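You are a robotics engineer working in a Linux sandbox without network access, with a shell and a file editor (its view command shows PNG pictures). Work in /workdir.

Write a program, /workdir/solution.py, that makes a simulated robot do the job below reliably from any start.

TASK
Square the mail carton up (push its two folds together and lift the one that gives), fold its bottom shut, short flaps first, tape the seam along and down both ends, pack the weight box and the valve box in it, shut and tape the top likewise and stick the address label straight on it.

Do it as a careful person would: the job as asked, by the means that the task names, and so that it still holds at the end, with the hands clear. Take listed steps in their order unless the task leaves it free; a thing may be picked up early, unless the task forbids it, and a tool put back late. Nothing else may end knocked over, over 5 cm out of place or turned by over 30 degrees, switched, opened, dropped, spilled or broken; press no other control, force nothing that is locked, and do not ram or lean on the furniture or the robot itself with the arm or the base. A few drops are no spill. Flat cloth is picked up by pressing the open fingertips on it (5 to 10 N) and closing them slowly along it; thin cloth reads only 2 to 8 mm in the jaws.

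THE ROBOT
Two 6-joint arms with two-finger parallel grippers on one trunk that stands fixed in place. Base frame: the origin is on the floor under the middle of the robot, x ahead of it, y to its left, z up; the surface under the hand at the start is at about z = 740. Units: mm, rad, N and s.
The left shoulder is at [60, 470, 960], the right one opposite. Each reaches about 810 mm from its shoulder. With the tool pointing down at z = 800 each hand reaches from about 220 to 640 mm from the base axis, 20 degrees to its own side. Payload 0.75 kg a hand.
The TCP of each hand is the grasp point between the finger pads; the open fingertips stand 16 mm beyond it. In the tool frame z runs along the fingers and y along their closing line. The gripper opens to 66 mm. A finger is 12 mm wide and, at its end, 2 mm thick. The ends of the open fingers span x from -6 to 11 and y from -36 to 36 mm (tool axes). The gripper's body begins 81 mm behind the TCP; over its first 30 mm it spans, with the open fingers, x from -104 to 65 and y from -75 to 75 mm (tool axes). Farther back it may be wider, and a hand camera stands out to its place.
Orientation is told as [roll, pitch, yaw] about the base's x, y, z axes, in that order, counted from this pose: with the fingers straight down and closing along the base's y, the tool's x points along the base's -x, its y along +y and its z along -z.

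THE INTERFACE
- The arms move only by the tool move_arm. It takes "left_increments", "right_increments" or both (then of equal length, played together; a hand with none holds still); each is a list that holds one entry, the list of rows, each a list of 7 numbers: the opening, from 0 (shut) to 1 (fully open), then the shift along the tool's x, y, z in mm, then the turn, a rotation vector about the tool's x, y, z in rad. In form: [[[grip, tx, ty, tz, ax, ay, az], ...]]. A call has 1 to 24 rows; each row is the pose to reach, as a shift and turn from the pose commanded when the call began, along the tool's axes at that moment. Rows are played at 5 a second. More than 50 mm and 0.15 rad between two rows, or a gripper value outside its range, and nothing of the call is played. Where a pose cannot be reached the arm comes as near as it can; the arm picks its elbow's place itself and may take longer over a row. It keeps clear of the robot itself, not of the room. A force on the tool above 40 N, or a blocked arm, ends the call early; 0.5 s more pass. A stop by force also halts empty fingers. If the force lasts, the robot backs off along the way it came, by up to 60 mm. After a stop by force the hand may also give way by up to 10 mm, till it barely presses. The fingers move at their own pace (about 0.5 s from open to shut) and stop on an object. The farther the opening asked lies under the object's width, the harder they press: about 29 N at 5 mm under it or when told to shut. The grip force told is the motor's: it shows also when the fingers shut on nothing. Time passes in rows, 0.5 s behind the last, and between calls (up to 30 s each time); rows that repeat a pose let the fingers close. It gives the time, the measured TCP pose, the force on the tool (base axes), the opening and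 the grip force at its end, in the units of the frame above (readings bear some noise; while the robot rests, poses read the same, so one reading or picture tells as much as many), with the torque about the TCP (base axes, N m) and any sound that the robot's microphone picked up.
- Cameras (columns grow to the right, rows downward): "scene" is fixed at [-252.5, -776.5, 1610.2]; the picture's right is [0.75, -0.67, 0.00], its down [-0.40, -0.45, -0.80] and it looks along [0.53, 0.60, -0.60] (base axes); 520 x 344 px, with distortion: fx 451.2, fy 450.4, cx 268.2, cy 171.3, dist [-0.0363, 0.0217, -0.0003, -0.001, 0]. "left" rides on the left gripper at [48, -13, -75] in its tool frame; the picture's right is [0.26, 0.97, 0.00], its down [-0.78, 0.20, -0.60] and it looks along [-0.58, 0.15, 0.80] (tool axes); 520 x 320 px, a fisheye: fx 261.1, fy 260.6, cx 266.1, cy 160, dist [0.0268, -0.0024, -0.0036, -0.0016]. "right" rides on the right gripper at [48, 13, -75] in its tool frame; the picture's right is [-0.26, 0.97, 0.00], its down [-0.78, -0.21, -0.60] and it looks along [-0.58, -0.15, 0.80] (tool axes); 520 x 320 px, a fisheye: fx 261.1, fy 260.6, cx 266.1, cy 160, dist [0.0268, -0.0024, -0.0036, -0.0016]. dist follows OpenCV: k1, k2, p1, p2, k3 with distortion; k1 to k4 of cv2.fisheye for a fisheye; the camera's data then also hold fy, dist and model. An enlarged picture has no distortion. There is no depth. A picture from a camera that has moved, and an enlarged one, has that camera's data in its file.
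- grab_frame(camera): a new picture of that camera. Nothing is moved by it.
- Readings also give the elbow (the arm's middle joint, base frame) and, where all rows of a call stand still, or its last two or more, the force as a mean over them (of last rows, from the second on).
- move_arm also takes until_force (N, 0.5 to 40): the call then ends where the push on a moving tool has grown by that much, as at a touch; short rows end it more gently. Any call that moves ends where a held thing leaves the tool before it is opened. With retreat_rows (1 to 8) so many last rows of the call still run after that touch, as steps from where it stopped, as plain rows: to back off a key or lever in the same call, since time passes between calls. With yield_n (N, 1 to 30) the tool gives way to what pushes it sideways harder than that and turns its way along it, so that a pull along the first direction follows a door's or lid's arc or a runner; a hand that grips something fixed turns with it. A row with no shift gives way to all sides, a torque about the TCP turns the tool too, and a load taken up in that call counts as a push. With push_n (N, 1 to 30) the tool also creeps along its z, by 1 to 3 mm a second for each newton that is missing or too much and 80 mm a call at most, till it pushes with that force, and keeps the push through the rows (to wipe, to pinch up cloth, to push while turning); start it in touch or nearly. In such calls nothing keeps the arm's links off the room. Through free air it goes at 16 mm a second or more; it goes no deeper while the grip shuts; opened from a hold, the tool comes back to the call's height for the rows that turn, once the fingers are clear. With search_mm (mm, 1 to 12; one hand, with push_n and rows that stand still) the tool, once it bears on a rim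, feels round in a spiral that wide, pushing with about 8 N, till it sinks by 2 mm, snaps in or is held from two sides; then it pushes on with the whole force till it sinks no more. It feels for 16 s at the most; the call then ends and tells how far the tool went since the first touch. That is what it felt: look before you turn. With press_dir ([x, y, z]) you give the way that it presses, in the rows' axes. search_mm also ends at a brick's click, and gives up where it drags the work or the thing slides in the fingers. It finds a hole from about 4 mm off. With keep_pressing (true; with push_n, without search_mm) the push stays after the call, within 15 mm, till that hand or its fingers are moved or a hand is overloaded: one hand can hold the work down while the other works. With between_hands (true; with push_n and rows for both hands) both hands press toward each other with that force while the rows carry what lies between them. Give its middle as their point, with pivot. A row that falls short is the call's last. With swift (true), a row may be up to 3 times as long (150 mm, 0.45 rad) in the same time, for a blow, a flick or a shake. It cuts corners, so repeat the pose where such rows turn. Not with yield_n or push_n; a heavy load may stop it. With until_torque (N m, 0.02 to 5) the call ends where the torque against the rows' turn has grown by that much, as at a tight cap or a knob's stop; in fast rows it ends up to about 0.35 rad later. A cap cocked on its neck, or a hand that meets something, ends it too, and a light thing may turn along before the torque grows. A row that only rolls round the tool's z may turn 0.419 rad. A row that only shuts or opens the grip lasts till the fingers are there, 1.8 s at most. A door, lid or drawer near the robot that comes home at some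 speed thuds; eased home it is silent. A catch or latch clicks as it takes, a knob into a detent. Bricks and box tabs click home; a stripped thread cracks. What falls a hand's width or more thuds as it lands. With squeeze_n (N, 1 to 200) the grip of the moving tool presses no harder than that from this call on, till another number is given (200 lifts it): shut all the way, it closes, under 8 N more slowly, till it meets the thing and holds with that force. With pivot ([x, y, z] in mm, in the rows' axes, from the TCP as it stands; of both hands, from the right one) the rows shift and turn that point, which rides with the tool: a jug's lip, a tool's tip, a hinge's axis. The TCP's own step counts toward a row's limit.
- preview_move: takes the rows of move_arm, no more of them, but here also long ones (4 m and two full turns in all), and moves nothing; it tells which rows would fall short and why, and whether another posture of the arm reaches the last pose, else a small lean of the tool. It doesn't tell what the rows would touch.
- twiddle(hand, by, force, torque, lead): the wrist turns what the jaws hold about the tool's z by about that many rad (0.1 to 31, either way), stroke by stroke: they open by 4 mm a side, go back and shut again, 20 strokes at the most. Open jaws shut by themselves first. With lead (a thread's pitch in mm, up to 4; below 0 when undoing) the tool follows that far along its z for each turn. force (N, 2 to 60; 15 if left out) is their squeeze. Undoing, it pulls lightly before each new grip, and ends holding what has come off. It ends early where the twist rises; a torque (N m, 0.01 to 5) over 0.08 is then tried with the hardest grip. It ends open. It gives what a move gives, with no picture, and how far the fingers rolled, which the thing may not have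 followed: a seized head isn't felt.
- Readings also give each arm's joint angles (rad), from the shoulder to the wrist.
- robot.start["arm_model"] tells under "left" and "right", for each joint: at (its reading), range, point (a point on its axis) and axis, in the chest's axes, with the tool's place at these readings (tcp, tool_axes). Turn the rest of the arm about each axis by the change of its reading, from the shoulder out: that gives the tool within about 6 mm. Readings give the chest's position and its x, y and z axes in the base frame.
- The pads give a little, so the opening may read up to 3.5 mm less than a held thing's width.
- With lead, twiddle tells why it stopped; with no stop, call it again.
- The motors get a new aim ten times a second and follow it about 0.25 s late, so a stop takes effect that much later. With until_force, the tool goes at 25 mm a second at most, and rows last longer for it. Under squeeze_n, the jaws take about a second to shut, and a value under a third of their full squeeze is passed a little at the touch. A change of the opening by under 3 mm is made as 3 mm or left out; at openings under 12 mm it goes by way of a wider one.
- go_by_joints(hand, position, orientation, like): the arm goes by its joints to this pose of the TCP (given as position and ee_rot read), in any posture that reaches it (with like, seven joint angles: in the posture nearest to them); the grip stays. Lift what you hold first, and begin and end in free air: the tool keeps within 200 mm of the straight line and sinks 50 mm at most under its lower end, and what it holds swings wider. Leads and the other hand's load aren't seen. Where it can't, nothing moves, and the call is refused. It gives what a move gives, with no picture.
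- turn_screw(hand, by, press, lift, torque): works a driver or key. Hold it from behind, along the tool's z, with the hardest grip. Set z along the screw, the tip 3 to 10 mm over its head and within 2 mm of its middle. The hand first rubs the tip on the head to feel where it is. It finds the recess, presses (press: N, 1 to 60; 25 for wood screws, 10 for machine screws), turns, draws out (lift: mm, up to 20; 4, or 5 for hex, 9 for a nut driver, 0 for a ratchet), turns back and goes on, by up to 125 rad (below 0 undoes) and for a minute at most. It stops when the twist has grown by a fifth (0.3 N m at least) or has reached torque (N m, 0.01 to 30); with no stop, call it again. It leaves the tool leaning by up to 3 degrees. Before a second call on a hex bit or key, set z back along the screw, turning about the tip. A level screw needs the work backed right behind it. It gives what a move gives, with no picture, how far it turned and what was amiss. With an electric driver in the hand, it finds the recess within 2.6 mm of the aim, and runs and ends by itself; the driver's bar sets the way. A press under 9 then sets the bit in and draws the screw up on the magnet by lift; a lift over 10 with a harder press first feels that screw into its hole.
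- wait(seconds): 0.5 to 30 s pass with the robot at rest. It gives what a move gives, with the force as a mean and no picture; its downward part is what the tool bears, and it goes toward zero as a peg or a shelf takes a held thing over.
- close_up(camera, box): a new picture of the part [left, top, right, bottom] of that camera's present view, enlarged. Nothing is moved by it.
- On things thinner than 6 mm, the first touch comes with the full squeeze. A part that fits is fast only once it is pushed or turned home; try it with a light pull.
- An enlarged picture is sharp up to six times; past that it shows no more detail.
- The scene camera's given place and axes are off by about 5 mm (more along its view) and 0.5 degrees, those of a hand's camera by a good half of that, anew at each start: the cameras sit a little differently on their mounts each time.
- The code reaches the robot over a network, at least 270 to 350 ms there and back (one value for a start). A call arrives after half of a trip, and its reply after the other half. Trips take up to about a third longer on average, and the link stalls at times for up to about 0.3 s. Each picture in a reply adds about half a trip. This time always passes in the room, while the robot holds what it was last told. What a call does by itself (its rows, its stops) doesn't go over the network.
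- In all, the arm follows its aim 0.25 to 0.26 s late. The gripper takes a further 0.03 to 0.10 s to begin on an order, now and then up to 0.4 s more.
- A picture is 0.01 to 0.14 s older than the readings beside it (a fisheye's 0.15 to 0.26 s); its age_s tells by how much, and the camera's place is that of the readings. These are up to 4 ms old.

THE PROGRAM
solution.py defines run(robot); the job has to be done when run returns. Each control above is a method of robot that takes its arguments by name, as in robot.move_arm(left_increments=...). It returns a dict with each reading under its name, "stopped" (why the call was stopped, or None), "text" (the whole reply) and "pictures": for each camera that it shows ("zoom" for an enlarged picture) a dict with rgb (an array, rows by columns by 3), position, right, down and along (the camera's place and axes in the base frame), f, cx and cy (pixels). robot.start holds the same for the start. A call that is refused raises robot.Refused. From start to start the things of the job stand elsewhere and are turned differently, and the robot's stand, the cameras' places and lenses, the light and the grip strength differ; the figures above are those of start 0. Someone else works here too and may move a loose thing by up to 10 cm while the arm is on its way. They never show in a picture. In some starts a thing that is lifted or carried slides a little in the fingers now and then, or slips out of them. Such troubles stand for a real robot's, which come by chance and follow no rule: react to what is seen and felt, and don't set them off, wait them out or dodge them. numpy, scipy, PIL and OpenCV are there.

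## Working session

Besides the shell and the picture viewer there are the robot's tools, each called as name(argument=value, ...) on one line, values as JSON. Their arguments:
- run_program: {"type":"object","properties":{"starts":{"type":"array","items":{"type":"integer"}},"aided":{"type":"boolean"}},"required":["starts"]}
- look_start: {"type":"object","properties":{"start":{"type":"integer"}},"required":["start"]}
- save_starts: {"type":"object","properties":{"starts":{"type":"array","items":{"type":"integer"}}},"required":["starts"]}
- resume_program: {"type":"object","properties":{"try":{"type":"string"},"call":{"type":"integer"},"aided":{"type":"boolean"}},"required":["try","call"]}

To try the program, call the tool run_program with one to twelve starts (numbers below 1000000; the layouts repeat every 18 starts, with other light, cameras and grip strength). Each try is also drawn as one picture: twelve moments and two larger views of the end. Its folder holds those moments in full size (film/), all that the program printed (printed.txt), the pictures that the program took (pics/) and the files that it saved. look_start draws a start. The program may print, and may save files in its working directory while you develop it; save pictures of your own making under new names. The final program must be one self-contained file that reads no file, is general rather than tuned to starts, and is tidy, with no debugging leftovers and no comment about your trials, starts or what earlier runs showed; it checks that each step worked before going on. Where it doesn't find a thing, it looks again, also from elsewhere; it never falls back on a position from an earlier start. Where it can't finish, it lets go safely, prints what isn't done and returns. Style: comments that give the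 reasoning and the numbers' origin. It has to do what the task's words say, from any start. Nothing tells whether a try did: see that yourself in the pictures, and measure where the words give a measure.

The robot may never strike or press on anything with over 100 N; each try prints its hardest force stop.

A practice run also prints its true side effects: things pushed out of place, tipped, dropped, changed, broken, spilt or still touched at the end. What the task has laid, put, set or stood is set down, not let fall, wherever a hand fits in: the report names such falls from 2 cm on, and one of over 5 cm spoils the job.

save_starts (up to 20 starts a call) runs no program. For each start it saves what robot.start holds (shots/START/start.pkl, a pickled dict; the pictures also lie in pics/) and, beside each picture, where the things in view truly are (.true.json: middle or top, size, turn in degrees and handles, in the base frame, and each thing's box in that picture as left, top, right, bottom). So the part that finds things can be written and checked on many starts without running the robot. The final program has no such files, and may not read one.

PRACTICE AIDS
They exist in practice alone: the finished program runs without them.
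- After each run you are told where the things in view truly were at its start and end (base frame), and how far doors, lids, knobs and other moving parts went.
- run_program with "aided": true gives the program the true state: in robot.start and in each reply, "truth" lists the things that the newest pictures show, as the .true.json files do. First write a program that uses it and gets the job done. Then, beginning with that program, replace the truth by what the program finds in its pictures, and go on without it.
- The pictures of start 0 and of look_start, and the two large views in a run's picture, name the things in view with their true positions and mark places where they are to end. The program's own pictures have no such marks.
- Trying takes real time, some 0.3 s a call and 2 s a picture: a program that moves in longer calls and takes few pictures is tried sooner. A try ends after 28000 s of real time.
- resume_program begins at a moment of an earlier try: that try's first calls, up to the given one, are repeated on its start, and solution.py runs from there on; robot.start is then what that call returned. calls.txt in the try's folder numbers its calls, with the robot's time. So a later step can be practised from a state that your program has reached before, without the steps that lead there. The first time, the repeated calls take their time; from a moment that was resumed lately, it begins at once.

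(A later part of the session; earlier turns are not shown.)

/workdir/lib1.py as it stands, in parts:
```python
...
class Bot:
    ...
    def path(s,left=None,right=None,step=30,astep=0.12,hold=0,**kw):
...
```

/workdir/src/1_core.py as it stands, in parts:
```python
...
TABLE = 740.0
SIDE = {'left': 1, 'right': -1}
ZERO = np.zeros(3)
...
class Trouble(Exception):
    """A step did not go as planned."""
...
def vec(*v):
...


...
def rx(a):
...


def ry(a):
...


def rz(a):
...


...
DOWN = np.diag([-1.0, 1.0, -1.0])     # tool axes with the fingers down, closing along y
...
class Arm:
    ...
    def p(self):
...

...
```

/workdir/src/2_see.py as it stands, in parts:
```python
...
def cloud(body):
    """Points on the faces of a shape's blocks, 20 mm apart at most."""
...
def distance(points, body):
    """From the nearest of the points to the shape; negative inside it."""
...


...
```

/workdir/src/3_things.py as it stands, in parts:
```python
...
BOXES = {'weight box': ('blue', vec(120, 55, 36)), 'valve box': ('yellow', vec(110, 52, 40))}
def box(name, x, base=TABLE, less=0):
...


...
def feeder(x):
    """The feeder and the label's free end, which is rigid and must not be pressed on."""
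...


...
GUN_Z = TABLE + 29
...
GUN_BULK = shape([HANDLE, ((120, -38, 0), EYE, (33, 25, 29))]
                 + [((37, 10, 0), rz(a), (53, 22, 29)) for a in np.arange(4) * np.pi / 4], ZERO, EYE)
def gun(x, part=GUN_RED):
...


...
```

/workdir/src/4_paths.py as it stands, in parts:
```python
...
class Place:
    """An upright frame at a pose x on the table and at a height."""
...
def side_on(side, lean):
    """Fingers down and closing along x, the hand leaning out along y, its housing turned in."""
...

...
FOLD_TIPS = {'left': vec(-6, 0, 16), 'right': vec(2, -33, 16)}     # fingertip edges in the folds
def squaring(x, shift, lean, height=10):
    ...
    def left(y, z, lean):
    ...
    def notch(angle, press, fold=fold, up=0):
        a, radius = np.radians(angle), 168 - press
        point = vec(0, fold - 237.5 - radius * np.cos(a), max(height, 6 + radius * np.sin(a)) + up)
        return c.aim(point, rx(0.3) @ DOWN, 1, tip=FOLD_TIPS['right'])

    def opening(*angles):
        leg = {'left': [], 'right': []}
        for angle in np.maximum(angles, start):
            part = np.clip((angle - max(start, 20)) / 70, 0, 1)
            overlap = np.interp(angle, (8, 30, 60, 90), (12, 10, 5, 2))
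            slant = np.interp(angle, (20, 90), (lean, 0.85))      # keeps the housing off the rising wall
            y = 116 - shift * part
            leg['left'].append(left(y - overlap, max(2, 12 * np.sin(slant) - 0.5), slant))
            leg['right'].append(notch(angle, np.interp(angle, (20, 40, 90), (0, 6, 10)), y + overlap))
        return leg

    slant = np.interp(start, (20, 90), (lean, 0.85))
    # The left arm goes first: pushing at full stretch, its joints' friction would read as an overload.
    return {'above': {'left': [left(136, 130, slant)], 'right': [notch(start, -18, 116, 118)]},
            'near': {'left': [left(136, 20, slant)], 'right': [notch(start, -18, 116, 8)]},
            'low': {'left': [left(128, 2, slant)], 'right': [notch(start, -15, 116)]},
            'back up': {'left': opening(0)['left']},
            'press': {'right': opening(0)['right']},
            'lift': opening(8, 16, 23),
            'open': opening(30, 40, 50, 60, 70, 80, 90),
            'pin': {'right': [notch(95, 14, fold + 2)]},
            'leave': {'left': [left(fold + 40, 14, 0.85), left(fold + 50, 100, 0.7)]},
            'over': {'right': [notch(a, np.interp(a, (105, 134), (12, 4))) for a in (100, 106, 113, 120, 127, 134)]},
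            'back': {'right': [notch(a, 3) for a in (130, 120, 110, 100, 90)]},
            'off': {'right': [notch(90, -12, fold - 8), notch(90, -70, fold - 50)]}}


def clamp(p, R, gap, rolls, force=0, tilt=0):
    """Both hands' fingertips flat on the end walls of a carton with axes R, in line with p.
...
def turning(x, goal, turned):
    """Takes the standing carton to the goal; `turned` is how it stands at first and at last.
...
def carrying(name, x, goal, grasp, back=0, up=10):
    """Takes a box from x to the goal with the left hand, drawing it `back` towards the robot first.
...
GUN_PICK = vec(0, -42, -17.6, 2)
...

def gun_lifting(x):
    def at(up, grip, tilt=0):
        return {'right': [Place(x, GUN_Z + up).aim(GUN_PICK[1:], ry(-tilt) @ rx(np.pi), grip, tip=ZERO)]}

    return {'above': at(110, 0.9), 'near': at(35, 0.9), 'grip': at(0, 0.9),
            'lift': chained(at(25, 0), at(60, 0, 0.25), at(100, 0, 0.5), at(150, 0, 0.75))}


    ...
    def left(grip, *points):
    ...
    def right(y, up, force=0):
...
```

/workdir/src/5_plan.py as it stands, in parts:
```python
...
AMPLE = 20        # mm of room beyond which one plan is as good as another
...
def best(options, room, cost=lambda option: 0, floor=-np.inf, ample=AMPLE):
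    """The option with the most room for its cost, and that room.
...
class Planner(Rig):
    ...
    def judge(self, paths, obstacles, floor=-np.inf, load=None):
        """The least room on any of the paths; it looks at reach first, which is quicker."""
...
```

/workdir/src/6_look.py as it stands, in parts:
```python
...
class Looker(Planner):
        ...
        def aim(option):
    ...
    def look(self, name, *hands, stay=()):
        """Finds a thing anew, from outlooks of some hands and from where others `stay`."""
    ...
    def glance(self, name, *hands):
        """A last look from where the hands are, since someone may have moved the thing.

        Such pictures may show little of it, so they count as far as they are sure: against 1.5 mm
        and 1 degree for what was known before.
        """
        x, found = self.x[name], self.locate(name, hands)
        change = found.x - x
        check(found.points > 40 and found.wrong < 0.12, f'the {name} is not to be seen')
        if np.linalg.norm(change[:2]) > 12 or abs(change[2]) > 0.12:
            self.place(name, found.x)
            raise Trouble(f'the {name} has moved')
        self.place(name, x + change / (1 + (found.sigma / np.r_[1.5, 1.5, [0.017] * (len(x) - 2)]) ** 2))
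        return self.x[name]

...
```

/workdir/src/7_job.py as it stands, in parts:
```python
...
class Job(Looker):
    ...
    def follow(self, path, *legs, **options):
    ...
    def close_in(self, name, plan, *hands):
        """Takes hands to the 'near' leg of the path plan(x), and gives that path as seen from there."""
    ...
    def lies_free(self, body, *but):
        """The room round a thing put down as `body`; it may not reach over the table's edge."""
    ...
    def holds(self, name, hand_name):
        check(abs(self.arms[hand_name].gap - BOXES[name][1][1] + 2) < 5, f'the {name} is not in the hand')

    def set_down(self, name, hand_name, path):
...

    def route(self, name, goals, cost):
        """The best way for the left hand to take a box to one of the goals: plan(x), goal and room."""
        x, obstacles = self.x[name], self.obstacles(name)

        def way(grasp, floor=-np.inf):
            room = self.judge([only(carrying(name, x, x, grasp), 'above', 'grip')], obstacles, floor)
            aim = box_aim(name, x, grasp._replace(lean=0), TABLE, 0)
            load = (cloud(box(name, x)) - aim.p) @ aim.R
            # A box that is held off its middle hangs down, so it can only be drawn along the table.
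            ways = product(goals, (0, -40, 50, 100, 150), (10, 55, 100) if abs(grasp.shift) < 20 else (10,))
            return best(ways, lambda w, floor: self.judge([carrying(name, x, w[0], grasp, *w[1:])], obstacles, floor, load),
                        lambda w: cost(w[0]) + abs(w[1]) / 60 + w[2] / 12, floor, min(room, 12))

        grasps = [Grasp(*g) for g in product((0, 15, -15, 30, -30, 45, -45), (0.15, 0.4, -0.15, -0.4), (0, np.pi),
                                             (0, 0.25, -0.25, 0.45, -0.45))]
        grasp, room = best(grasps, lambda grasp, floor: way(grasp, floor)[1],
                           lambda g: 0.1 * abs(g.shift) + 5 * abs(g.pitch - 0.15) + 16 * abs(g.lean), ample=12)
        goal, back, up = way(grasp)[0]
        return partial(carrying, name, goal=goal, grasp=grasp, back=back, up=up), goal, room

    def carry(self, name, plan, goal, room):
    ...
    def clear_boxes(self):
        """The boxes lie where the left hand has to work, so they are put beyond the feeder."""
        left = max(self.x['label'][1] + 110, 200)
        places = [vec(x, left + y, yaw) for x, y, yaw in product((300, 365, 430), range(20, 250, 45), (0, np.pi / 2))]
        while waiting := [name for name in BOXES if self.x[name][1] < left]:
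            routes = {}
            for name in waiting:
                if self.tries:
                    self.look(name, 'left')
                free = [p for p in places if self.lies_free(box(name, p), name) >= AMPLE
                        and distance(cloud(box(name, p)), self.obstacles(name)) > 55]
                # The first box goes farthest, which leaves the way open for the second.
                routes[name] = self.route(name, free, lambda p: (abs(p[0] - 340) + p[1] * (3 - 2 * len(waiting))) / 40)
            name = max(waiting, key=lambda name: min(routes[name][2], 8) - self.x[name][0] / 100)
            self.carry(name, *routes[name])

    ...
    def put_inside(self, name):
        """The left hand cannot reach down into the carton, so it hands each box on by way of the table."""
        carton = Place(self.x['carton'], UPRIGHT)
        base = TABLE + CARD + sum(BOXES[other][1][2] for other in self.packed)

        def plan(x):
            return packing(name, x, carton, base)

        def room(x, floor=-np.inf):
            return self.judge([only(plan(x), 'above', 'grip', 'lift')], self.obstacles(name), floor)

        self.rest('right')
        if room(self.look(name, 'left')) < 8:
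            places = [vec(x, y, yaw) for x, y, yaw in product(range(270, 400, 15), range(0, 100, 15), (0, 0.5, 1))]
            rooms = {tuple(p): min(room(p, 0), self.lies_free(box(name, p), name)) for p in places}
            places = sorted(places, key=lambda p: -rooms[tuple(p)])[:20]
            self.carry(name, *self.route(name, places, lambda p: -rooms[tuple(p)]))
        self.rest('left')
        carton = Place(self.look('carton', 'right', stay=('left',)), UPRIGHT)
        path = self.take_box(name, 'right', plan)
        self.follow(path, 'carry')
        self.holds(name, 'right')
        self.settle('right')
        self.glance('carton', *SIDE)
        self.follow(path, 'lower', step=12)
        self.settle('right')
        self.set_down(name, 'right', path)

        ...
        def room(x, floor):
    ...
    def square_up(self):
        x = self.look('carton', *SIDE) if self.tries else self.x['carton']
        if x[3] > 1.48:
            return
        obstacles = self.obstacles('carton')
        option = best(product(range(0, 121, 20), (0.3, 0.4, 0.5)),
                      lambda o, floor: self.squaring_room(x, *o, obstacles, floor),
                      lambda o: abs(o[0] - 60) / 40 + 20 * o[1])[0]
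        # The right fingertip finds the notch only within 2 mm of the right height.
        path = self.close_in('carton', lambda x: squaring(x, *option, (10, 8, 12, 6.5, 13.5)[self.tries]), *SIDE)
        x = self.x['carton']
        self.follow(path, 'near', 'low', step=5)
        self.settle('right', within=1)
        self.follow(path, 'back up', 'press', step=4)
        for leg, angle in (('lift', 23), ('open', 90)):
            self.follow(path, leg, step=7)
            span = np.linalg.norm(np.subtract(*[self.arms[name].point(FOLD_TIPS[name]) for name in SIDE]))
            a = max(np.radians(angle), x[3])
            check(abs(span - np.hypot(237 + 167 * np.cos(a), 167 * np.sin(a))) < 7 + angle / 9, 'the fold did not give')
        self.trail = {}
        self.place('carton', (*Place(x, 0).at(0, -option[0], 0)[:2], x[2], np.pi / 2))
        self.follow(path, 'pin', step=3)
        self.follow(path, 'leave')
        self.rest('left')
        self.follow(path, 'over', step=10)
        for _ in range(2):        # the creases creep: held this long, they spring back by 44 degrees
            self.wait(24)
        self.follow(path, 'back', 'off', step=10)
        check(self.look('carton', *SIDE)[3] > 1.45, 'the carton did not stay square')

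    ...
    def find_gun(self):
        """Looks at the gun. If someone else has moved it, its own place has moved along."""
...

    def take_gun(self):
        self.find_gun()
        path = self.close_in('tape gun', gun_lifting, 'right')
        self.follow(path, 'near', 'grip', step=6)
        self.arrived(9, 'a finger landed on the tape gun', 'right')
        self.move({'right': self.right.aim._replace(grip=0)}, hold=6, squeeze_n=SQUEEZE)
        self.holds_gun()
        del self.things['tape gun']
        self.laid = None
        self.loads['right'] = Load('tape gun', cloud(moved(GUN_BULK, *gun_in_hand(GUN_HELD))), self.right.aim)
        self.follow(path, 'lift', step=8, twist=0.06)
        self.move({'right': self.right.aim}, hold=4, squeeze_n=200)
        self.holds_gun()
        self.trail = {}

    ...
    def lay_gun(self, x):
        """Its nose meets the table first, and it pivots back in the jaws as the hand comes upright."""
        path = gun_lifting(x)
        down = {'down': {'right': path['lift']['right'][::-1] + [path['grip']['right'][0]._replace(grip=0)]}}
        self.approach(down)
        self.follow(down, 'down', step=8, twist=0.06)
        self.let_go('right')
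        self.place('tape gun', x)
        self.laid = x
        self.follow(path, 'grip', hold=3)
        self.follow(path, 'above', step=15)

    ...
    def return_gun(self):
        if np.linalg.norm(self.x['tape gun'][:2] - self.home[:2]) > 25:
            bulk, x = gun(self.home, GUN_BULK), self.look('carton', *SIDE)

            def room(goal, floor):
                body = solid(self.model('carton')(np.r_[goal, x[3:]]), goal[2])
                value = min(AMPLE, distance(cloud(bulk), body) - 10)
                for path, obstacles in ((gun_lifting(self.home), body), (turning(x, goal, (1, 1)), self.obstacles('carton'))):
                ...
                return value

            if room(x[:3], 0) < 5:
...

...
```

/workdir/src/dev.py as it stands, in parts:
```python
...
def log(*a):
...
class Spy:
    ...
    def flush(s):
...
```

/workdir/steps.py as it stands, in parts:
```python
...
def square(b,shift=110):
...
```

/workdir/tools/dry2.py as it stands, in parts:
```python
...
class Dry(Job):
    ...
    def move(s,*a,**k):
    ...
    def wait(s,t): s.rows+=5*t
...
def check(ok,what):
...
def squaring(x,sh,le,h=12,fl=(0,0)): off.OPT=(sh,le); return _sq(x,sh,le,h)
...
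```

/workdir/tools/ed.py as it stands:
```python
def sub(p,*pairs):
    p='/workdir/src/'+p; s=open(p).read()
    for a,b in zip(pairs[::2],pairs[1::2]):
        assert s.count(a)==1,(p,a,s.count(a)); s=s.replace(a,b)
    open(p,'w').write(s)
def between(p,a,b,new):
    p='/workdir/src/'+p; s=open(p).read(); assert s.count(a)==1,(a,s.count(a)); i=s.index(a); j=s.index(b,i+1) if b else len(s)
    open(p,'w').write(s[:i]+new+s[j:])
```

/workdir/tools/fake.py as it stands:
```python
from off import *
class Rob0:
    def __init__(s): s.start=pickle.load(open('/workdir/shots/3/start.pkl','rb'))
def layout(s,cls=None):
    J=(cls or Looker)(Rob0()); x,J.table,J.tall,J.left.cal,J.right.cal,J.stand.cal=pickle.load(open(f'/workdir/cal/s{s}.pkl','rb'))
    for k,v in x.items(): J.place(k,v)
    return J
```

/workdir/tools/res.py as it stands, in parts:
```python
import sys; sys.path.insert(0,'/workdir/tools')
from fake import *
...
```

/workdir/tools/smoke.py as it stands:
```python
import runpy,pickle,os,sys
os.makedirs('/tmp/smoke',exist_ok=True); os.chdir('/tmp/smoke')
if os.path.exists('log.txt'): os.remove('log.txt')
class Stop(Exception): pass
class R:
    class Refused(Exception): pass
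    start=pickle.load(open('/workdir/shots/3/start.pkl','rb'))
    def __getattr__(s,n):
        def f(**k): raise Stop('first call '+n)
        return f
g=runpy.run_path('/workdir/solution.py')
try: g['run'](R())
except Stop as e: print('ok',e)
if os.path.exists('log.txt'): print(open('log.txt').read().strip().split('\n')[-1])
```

```bash
cd /workdir/tools; cp -r ../src /tmp/src_080; cat > /tmp/e1.py <<'E'
import sys; sys.path.insert(0,'/workdir/tools')
from ed import *
sub('7_job.py',
'''    def route(self, name, goals, cost):
        """The best way for the left hand to take a box to one of the goals: plan(x), goal and room."""
        x, obstacles = self.x[name], self.obstacles(name)
''','''    def route(self, name, places, cost):
        """The best way for the left hand to take a box to one of the places: plan(x), goal and room."""
        x, obstacles = self.x[name], self.obstacles(name)
        costs = {tuple(p): cost(p) for p in places if self.lies_free(box(name, p), name) > 12}
        goals = [vec(*p) for p in sorted(costs, key=costs.get)[:24]]
''',
'''            return best(ways, lambda w, floor: self.judge([carrying(name, x, w[0], grasp, *w[1:])], obstacles, floor, load),
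                        lambda w: cost(w[0]) + abs(w[1]) / 60 + w[2] / 12, floor, min(room, 12))
''','''            return best(ways, lambda w, low: self.judge([carrying(name, x, w[0], grasp, *w[1:])], obstacles, low, load),
                        lambda w: costs[tuple(w[0])] + abs(w[1]) / 60 + w[2] / 12, floor, min(room, 12))
''',
'''        places = [vec(x, left + y, yaw) for x, y, yaw in product((300, 365, 430), range(20, 250, 45), (0, np.pi / 2))]
        while waiting := [name for name in BOXES if self.x[name][1] < left]:
            routes = {}
            for name in waiting:
                if self.tries:
                    self.look(name, 'left')
                free = [p for p in places if self.lies_free(box(name, p), name) >= AMPLE
                        and distance(cloud(box(name, p)), self.obstacles(name)) > 55]
                # The first box goes farthest, which leaves the way open for the second.
                routes[name] = self.route(name, free, lambda p: (abs(p[0] - 340) + p[1] * (3 - 2 * len(waiting))) / 40)
''','''        places = [vec(x, left + y, yaw) for x, y, yaw in product((270, 300, 365, 430, 490), range(20, 250, 45),
                                                                 (0, np.pi / 2))]

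        def cost(name, p):
            """The first box goes farthest, which leaves the way open for the second."""
            body = box(name, p)
            tight = max(AMPLE - self.lies_free(body, name), 55 - distance(cloud(body), self.obstacles(name)), 0)
            return (abs(p[0] - 340) + p[1] * (3 - 2 * len(waiting))) / 40 + tight / 3

        while waiting := [name for name in BOXES if self.x[name][1] < left]:
            for name in waiting if self.tries else ():
                self.look(name, 'left')
            routes = {name: self.route(name, places, partial(cost, name)) for name in waiting}
''',
'''            rooms = {tuple(p): min(room(p, 0), self.lies_free(box(name, p), name)) for p in places}
            places = sorted(places, key=lambda p: -rooms[tuple(p)])[:20]
            self.carry(name, *self.route(name, places, lambda p: -rooms[tuple(p)]))
''','''            self.carry(name, *self.route(name, places, lambda p: -min(room(p, 0), self.lies_free(box(name, p), name))))
''',
'''        check(abs(self.arms[hand_name].gap - BOXES[name][1][1] + 2) < 5, f'the {name} is not in the hand')
''','''        check(-7 < self.arms[hand_name].gap - BOXES[name][1][1] < 6, f'the {name} is not in the hand')
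''',
# squaring
'''                      lambda o: abs(o[0] - 60) / 40 + 20 * o[1])[0]
''','''                      lambda o: abs(o[0] - 20) / 40 + 20 * o[1])[0]
''',
'(10, 8, 12, 6.5, 13.5)','(10, 11.5, 8.5, 13, 7)',
'''        for leg, angle in (('lift', 23), ('open', 90)):
            self.follow(path, leg, step=7)
            span = np.linalg.norm(np.subtract(*[self.arms[name].point(FOLD_TIPS[name]) for name in SIDE]))
            a = max(np.radians(angle), x[3])
            check(abs(span - np.hypot(237 + 167 * np.cos(a), 167 * np.sin(a))) < 7 + angle / 9, 'the fold did not give')
        self.trail = {}
''','''        for leg, angle in (('lift', 30), ('half', 60), ('open', 90)):
            try:
                self.follow(path, leg, step=7)
            except Trouble:       # the left arm's own friction can add up to a stop, so the leg's end is tried again
                self.move({name: aims[-1] for name, aims in path[leg].items()}, step=4)
            span = np.linalg.norm(np.subtract(*[self.arms[name].point(FOLD_TIPS[name]) for name in SIDE]))
            a = max(np.radians(angle), x[3])
            check(abs(span - np.hypot(237 + 167 * np.cos(a), 167 * np.sin(a))) < 8 + angle / 9, 'the fold did not give')
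        check(self.right.p[2] > self.right.aim.p[2] + 3, 'the fingertip has slipped off the fold')
        self.trail = {}
''',
# gun
'''        path = self.close_in('tape gun', gun_lifting, 'right')
''','''        path = self.close_in('tape gun', partial(gun_lifting, skew=self.gun_skew(self.find_gun())[0]), 'right')
''',
'''    def take_gun(self):
        self.find_gun()
''','''    def gun_skew(self, x, floor=-np.inf):
        """By how much the hand is to be turned on the gun at x, and the room that it has then."""
        obstacles = self.obstacles('tape gun')
        return best((0, 0.08, -0.08, 0.16, -0.16), lambda skew, low: self.judge([gun_lifting(x, skew)], obstacles, low),
                    lambda skew: 40 * abs(skew), floor, 10)

    def take_gun(self):
''',
'''        path = gun_lifting(x)
        down''','''        path = gun_lifting(x, self.gun_skew(x)[0])
        down''',
)
sub('4_paths.py',
'''def gun_lifting(x):
    def at(up, grip, tilt=0):
        return {'right': [Place(x, GUN_Z + up).aim(GUN_PICK[1:], ry(-tilt) @ rx(np.pi), grip, tip=ZERO)]}
''','''def gun_lifting(x, skew=0):
    """A small skew keeps the wrist off the end of its range; the jaws then turn the gun along."""
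    def at(up, grip, tilt=0):
        R = rz(skew) @ ry(-tilt) @ rx(np.pi)
        return {'right': [Place(x, GUN_Z + up).aim(GUN_PICK[1:], R, grip, tip=ZERO)]}
''',
'''        point = vec(0, fold - 237.5 - radius * np.cos(a), max(height, 6 + radius * np.sin(a)) + up)
''','''        over = np.interp(angle - start, (0, 30), (height - 10, 0)) if start else 0
        point = vec(0, fold - 237.5 - radius * np.cos(a), max(height, 6 + over + radius * np.sin(a)) + up)
''',
'''            leg['left'].append(left(y - overlap, max(2, 12 * np.sin(slant) - 0.5), slant))
            leg['right'].append(notch(angle, np.interp(angle, (20, 40, 90), (0, 6, 10)), y + overlap))
''','''            edge = np.interp(angle - start, (16, 40), (-4, 1.5))  # on the table until the fold has given
            leg['left'].append(left(y - overlap, 12 * np.sin(slant) + edge, slant))
            leg['right'].append(notch(angle, np.interp(angle - start, (16, 40, 90 - start), (0, 6, 10)), y + overlap))
''',
'''[notch(start, -18, 116, 118)]''','''[notch(start, 0, 96, 118)]''',
'''[notch(start, -18, 116, 8)]''','''[notch(start, 0, 96, 8)]''',
'''[notch(start, -15, 116)]''','''[notch(start, 0, 99)]''',
'''            'lift': opening(8, 16, 23),
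            'open': opening(30, 40, 50, 60, 70, 80, 90),
''','''            'lift': opening(8, 16, 23, 30),
            'half': opening(40, 50, 60),
            'open': opening(70, 80, 90),
''')
sub('6_look.py',"found.wrong < 0.12, f'the {name} is not","found.wrong < 0.2, f'the {name} is not")
E
python3 /tmp/e1.py; sed -n '/^def squaring/,/^def clamp/p' ../src/4_paths.py; grep -n "gun_lifting" ../src/7_job.py
```

```text
def squaring(x, shift, lean, height=10):
    """Opens the flat carton and overbends it, so that it springs back to square.

    The card's hinges lie at its inner faces, so each fold ends in a notch. A fingertip sits in
    each, the right one `height` over the table, and they press with about 15 N by an overlap
    of 12 mm each. The right fold is the one that gives: it is lifted along its arc round the
    front wall, which the left hand lets slide to the right by `shift`, away from the feeder.
    """
    c = Place(x, TABLE)
    fold, start = 116 - shift, np.degrees(x[3]) * (x[3] > 0.12)

    def left(y, z, lean):
        return c.aim(vec(0, y, z), side_on(1, lean), 0.6, tip=FOLD_TIPS['left'])

    def notch(angle, press, fold=fold, up=0):
        a, radius = np.radians(angle), 168 - press
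        over = np.interp(angle - start, (0, 30), (height - 10, 0)) if start else 0
        point = vec(0, fold - 237.5 - radius * np.cos(a), max(height, 6 + over + radius * np.sin(a)) + up)
        return c.aim(point, rx(0.3) @ DOWN, 1, tip=FOLD_TIPS['right'])

    def opening(*angles):
        leg = {'left': [], 'right': []}
        for angle in np.maximum(angles, start):
            part = np.clip((angle - max(start, 20)) / 70, 0, 1)
            overlap = np.interp(angle, (8, 30, 60, 90), (12, 10, 5, 2))
            slant = np.interp(angle, (20, 90), (lean, 0.85))      # keeps the housing off the rising wall
            y = 116 - shift * part
            edge = np.interp(angle - start, (16, 40), (-4, 1.5))  # on the table until the fold has given
            leg['left'].append(left(y - overlap, 12 * np.sin(slant) + edge, slant))
            leg['right'].append(notch(angle, np.interp(angle - start, (16, 40, 90 - start), (0, 6, 10)), y + overlap))
        return leg

    slant = np.interp(start, (20, 90), (lean, 0.85))
    # The left arm goes first: pushing at full stretch, its joints' friction would read as an overload.
    return {'above': {'left': [left(136, 130, slant)], 'right': [notch(start, 0, 96, 118)]},
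            'near': {'left': [left(136, 20, slant)], 'right': [notch(start, 0, 96, 8)]},
            'low': {'left': [left(128, 2, slant)], 'right': [notch(start, 0, 99)]},
            'back up': {'left': opening(0)['left']},
            'press': {'right': opening(0)['right']},
            'lift': opening(8, 16, 23, 30),
            'half': opening(40, 50, 60),
            'open': opening(70, 80, 90),
            'pin': {'right': [notch(95, 14, fold + 2)]},
            'leave': {'left': [left(fold + 40, 14, 0.85), left(fold + 50, 100, 0.7)]},
            'over': {'right': [notch(a, np.interp(a, (105, 134), (12, 4))) for a in (100, 106, 113, 120, 127, 134)]},
            'back': {'right': [notch(a, 3) for a in (130, 120, 110, 100, 90)]},
            'off': {'right': [notch(90, -12, fold - 8), notch(90, -70, fold - 50)]}}


def clamp(p, R, gap, rolls, force=0, tilt=0):
345:        return best((0, 0.08, -0.08, 0.16, -0.16), lambda skew, low: self.judge([gun_lifting(x, skew)], obstacles, low),
349:        path = self.close_in('tape gun', partial(gun_lifting, skew=self.gun_skew(self.find_gun())[0]), 'right')
367:        path = gun_lifting(x, self.gun_skew(x)[0])
381:            value = min(self.lies_free(bulk, 'tape gun') - 6, self.judge([gun_lifting(x)], self.obstacles('tape gun'), floor))
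441:                for path, obstacles in ((gun_lifting(self.home), body), (turning(x, goal, (1, 1)), self.obstacles('carton'))):
```

```bash
cd /workdir/tools; cat > /tmp/e2.py <<'E'
import sys; sys.path.insert(0,'/workdir/tools')
from ed import *
between('4_paths.py','def squaring(','def clamp(','''def squaring(x, shift, lean, higher=0):
    """Opens the flat carton and overbends it, so that it springs back to square.

    The card's hinges lie at its inner faces, so each fold ends in a notch. A fingertip sits in
    each, the right one at first `higher` than the notch is thought to be, and they press with
    about 15 N by an overlap of 12 mm each. The right fold is the one that gives: it is lifted along
    its arc round the front wall, which the left hand lets slide by `shift`, away from the feeder.
    """
    c = Place(x, TABLE)
    fold, start = 116 - shift, np.degrees(x[3]) * (x[3] > 0.12)

    def left(y, z, lean):
        return c.aim(vec(0, y, z + 12 * np.sin(lean)), side_on(1, lean), 0.6, tip=FOLD_TIPS['left'])

    def notch(angle, press, fold=fold, up=0):
        a, radius = np.radians(angle), 168 - press
        z = max(10, 6 + radius * np.sin(a)) + up + higher * (angle == start)
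        return c.aim(vec(0, fold - 237.5 - radius * np.cos(a), z), rx(0.3) @ DOWN, 1, tip=FOLD_TIPS['right'])

    def opening(*angles):
        leg = {'left': [], 'right': []}
        for angle in np.maximum(angles, start):
            y = 116 - shift * np.clip((angle - max(start, 20)) / 70, 0, 1)
            overlap = np.interp(angle, (8, 30, 60, 90), (12, 10, 5, 2))
            slant = np.interp(angle, (20, 90), (lean, 0.85))      # keeps the housing off the rising wall
            z = np.interp(angle - start, (16, 40), (-4, 1.5))     # on the table only until the fold has given
            leg['left'].append(left(y - overlap, z, slant))
            leg['right'].append(notch(angle, np.interp(angle, (20, 40, 90), (0, 6, 10)), y + overlap))
        return leg

    slant = np.interp(start, (20, 90), (lean, 0.85))
    # The left arm goes first: pushing at full stretch, its joints' friction would read as an overload.
    return {'above': {'left': [left(136, 126, slant)], 'right': [notch(start, 0, 98, 118)]},
            'near': {'left': [left(136, 16, slant)], 'right': [notch(start, 0, 98, 8)]},
            'low': {'left': [left(130, -3, slant)], 'right': [notch(start, 0, 100)]},
            'back up': {'left': opening(0)['left']},
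            'press': {'right': opening(0)['right']},
            'lift': opening(8, 16, 23, 30),
            'half': opening(40, 50, 60),
            'open': opening(70, 80, 90),
            'pin': {'right': [notch(95, 14, fold + 2)]},
            'leave': {'left': [left(fold + 40, 5, 0.85), left(fold + 50, 92, 0.7)]},
            'over': {'right': [notch(a, np.interp(a, (105, 134), (12, 4))) for a in (100, 106, 113, 120, 127, 134)]},
            'back': {'right': [notch(a, 3) for a in (130, 120, 110, 100, 90)]},
            'off': {'right': [notch(90, -12, fold - 8), notch(90, -70, fold - 50)]}}


''')
between('7_job.py','    def gun_skew(','    def take_gun(','''    def gun_skew(self, x):
        """The least turn of the hand against the gun at x that keeps the wrist off the end of its range."""
        return best((0, 0.08, -0.08, 0.16, -0.16), lambda skew, floor: self.judge([gun_lifting(x, skew)], None, floor),
                    lambda skew: 40 * abs(skew), ample=10)[0]

''')
sub('7_job.py','(10, 11.5, 8.5, 13, 7)','(0, 1.5, -1.5, 3, -3)',
"skew=self.gun_skew(self.find_gun())[0])","skew=self.gun_skew(self.find_gun()))",
'''        path = gun_lifting(x, self.gun_skew(x)[0])
''','''        x = x + (0, 0, self.gun_skew(x))
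        path = gun_lifting(x)
''',
'''            value = min(self.lies_free(bulk, 'tape gun') - 6, self.judge([gun_lifting(x)], self.obstacles('tape gun'), floor))
            return min(value, room_beside(bulk, floor)) if value > floor else value
''','''            value = self.lies_free(bulk, 'tape gun') - 6
            if value > floor:
                value = min(value, self.judge([gun_lifting(x, self.gun_skew(x))], self.obstacles('tape gun'), floor))
            return min(value, room_beside(bulk, floor)) if value > floor else value
''',
'''            bulk, x = gun(self.home, GUN_BULK), self.look('carton', *SIDE)
''','''            bulk, x = gun(self.home, GUN_BULK), self.look('carton', *SIDE)
            laying, others = gun_lifting(self.home, self.gun_skew(self.home)), self.obstacles('carton')
''',
'''((gun_lifting(self.home), body), (turning(x, goal, (1, 1)), self.obstacles('carton'))):''',
'''((laying, body), (turning(x, goal, (1, 1)), others)):''')
sub('4_paths.py','''    """A small skew keeps the wrist off the end of its range; the jaws then turn the gun along."""
''','''    """The hand may be a little askew; the jaws then turn the gun along."""
''')
E
python3 /tmp/e2.py; cd ..; python3 tools/mk.py && python3 tools/smoke.py; cat tools/dry2.py | head -60; cat tools/par.sh
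```

```text
Stop: first call move_arm
"""dry2.py layouts... : kinematic dry run with perfect vision"""
from fake import *
import traceback
class KRob:
    Refused=KeyError
    def __init__(s): s.start=Rob0().start
class Dry(Job):
    n=0; rows=0
    def play(s,tracks,**o):
        s.n+=1+len(next(iter(tracks.values())))//24; s.rows+=len(next(iter(tracks.values())))
        for k,pts in enumerate(zip(*tracks.values())):
            for h,(q,g,f) in zip(tracks,pts):
                a=s.arms[h]; a.q=a.now=q; a.grip=g; a.push=f
            if k%2 and k<len(tracks[h])-1: continue
            H={h:moved(hand(h,round(a.grip,1))[0],a.p,a.R) for h,a in s.arms.items()}
            for h in tracks:
                a=s.arms[h]; o='left' if h=='right' else 'right'; P=hand(h,round(a.grip,1))[1]
                if h in s.loads and s.where[0] in 'ta': P=np.vstack([P,s.loads[h].points])
                P=a.p+P@a.R.T; pts_=s.arms[o].chain(s.arms[o].q)[3]; F=np.linspace(pts_[2],pts_[3],8)
                d={'hand':distance(P,H[o]),'fore':np.linalg.norm(P[:,None]-F,axis=2).min()-35,'plat':distance(P,PLATFORM),'slack':slack(a.q),'easel':s.clearance(P,PLATFORM) }
                if d['easel']==d['plat']: del d['easel']
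                if s.where=='travel': del d['slack']
                for n_,b in s.things.items():
                    if s.where=='travel' or n_!='carton' and not (n_ in BOXES and n_==s.cur) and not (n_=='tape gun' and 'gun' in s.where) and not (n_=='label' and 'label' in s.where): d[n_+('T' if s.where=='travel' else '')]=distance(P,b)
                for n_,v in d.items():
                    key=h[0]+':'+n_
                    if v<s.worst.get(key,(6,))[0]: s.worst[key]=(v,s.where)
    def move(s,*a,**k):
        s.where=[f.name for f in traceback.extract_stack() if f.filename=='src' and f.name not in('follow','fold')][-1]; return Job.move(s,*a,**k)
    def swing(s,*a): s.where='travel'; return Job.swing(s,*a)
    def wait(s,t): s.rows+=5*t
    def view(s,c): s.rows+=5
    def close_up(s,*a): s.rows+=5
    def holds(s,*a): pass
    def holds_gun(s): pass
    def gun_held(s): return GUN_HELD
    def tape_lies(s): s.outlook('right',Place(s.x['carton'],s.height).at(0,-190,0),330); s.look('carton','left'); return True
    def label_in_hand(s): s.outlook('right',s.left.point(),260); return s.skew,0,0
    def lies_inside(s,name): s.outlook('right',Place(s.x['carton'],TABLE+60).p,300); return True
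    def check_label(s): s.look('carton',*SIDE)
    def take_box(s,name,*a): s.cur=name; return Job.take_box(s,name,*a)
    def look(s,name,*hands,stay=()):
        x=s.x[name]; points=corners(s.model(name)(x)).reshape(-1,3); point,radius=(points.min(0)+points.max(0))/2,np.ptp(points,axis=0).max()/2
        for h in hands: s.outlook(h,point,200+radius)
        s.rows+=5*(len(hands+stay)+1); return x
    def glance(s,name,*hands): s.rows+=5*(len(hands)+1); return s.x[name]
    def flip(s,name,q): a=s.arms[name]; a.q=a.now=q
    def handle(s,plan,goal,h): s.note.append('%s>%d,%d,%d'%({UPRIGHT:'U',BOTTOM_UP:'B'}[h],*goal[:2],D(goal[2])+.5)); return Job.handle(s,plan,goal,h)
    def lay_gun(s,x): s.note.append('gun%s'%(x-s.home)[:2].astype(int)); return Job.lay_gun(s,x)
    def carry(s,name,plan,goal,room): k=plan.keywords; (room<11 or k['grasp'][0] or k['grasp'][3] or s.height) and s.note.append(name[0]+'%s g%s b%d u%d r%d'%((goal*(1,1,57.3)).astype(int),','.join('%.2g'%v for v in k['grasp']),k['back'],k['up'],room)); Job.carry(s,name,plan,goal,room)
_check=check
def check(ok,what):
    if not any(w in what for w in ('did not give','should be','did not take')): _check(ok,what)
import off; off.check=check
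_sq=squaring
def squaring(x,sh,le,h=12,fl=(0,0)): off.OPT=(sh,le); return _sq(x,sh,le,h)
off.squaring=squaring
upto=int(sys.argv[1])
for L in map(int,sys.argv[2:]):
    J=layout(L,Dry); J.robot=KRob(); J.cur=None; J.home=J.laid=J.x['tape gun']; t0=time.time()
#!/bin/bash
# par.sh script args -- layouts
cd /workdir/tools; export OMP_NUM_THREADS=1 OPENBLAS_NUM_THREADS=1; A=(); while [ "$1" != "--" ]; do A+=("$1"); shift; done; shift
L=("$@"); [ $# = 0 ] && L=($(seq 0 17)); rm -f /tmp/par_*; printf '%s\n' "${L[@]}" | xargs -P2 -I{} sh -c "timeout 500 python3 ${A[*]} {} > /tmp/par_{} 2>&1"; for l in "${L[@]}"; do cat /tmp/par_$l; done
```

```bash
cd /workdir; sed -i "s/('did not give','should be','did not take')/('did not give','should be','did not take','slipped off')/; s/def squaring(x,sh,le,h=12,fl=(0,0))/def squaring(x,sh,le,h=0)/" tools/dry2.py; cat > src/exp.py <<'E'
def EXP(job,spy):
    global squaring
    sq=squaring; follow=job.follow; done=[]
    def fol(path,*legs,**k):
        if legs==('pin',) and not done:
            done.append(1); spy.flush(); log('@ DROP')
            job.move({'right':job.right.aim._replace(p=job.right.aim.p+vec(0,-10,25))},step=5)
            job.move({'right':job.right.aim._replace(p=job.right.aim.p+vec(0,-160,60))},step=12)
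            follow(path,'leave'); job.wait(2)
            raise Trouble('dropped on purpose')
        follow(path,*legs,**k)
    job.follow=fol
    su=job.square_up
    def square():
        t=job.tries
        if done and t:
            look=job.look
            x=look('carton',*SIDE); job.tries=t-1
            if t>1: job.look=lambda *a,**k:(setattr(job,'look',look),x)[1]
        su()
    job.square_up=square
E
cat tools/mk.py; (bash tools/par.sh dry2.py 17 -- 13 16 0 7 2>&1 | cut -c1-260)
```

```text
#!/usr/bin/env python3
"""mk.py final | mk.py [upto=N] [from=TRY:STEP] [hook] : builds solution.py"""
import sys,glob,pickle,base64,zlib,os
src=[open(f).read() for f in sorted(glob.glob('/workdir/src/[1-7]_*.py'))]; main=''.join(src)
a=dict(x.split('=') if '=' in x else (x,1) for x in sys.argv[1:])
if 'final' not in a:
    res=None
    if 'from' in a:
        t,s=a['from'].split(':'); d=glob.glob(f'/workdir/runs/{t}*')[0]; raw=pickle.load(open(d+'/marks.pkl','rb'))[int(s)]; res=base64.b64encode(zlib.compress(raw)).decode()
        print(d.split('/')[-1],'call',pickle.loads(raw)[2])
    main+=open('/workdir/src/dev.py').read()+f"JOBLINE={''.join(src[:6]).count(chr(10))}; DEVLINE={main.count(chr(10))+1}; UPTO={a.get('upto')}; RESUME={res!r}\n"
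    main+=open('/workdir/src/hook.py').read() if os.path.exists('/workdir/src/hook.py') else ''
    if 'exp' in a: main+=open('/workdir/src/exp.py').read()
open('/workdir/solution.py','w').write(main)
L 13 cpu 141 robot 1286 s  |1: w[365 544  0] g-45,0.15,0,0 b0 u10 r4 v[300 364  0] g0,0.15,0,0.45 b-40 u10 r-4 l:label=4@take_box l:plat=-4@take_box |2: gun[20 -80] drag[400 -68 13] (87s) |4: B>400,-186,25 |6: B>410,-214,28 gun[ 20 -120] |7: U>400,-200,25 |9: 
L 16 cpu 21 robot 1139 s  |2: drag[450 -134  20] |4: B>400,-186,25 |6: B>400,-214,28 gun[20 -20] r:slack=3@tape |7: U>400,-200,25 |9: w[345 30 57] g0,0.15,0,0 b0 u10 r12 |10: v[345 15  0] g0,0.15,0,0 b0 u10 r12 |12: gun[40 20] r:slack=5@tape |14: gun[0 0] 
L 0 cpu 26 robot 1150 s  |4: B>400,-186,25 |6: B>400,-214,28 gun[-100 -60] gun[-20 -60] r:slack=4@tape |7: U>400,-193,25 |9: w[285  0  0] g0,0.15,0,0 b0 u10 r12 |10: v[285  0  0] g0,0.15,0,0 b0 u10 r12 |12: U>420,-200,28 gun[0 0] 
L 7 cpu 31 robot 1098 s  |2: drag[375 -134  -6] |4: B>400,-186,25 r:slack=2@handle |6: B>400,-207,28 gun[ 0 -20] r:slack=2@tape |7: U>400,-200,25 |9: w[285  0  0] g0,0.15,0,0 b0 u10 r12 |10: v[285  0  0] g0,0.15,0,0 b0 u10 r12 |12: gun[0 0] 
```

```bash
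cd /workdir; python3 tools/mk.py upto=4 exp && python3 tools/smoke.py
```

```text
Stop: first call move_arm
```

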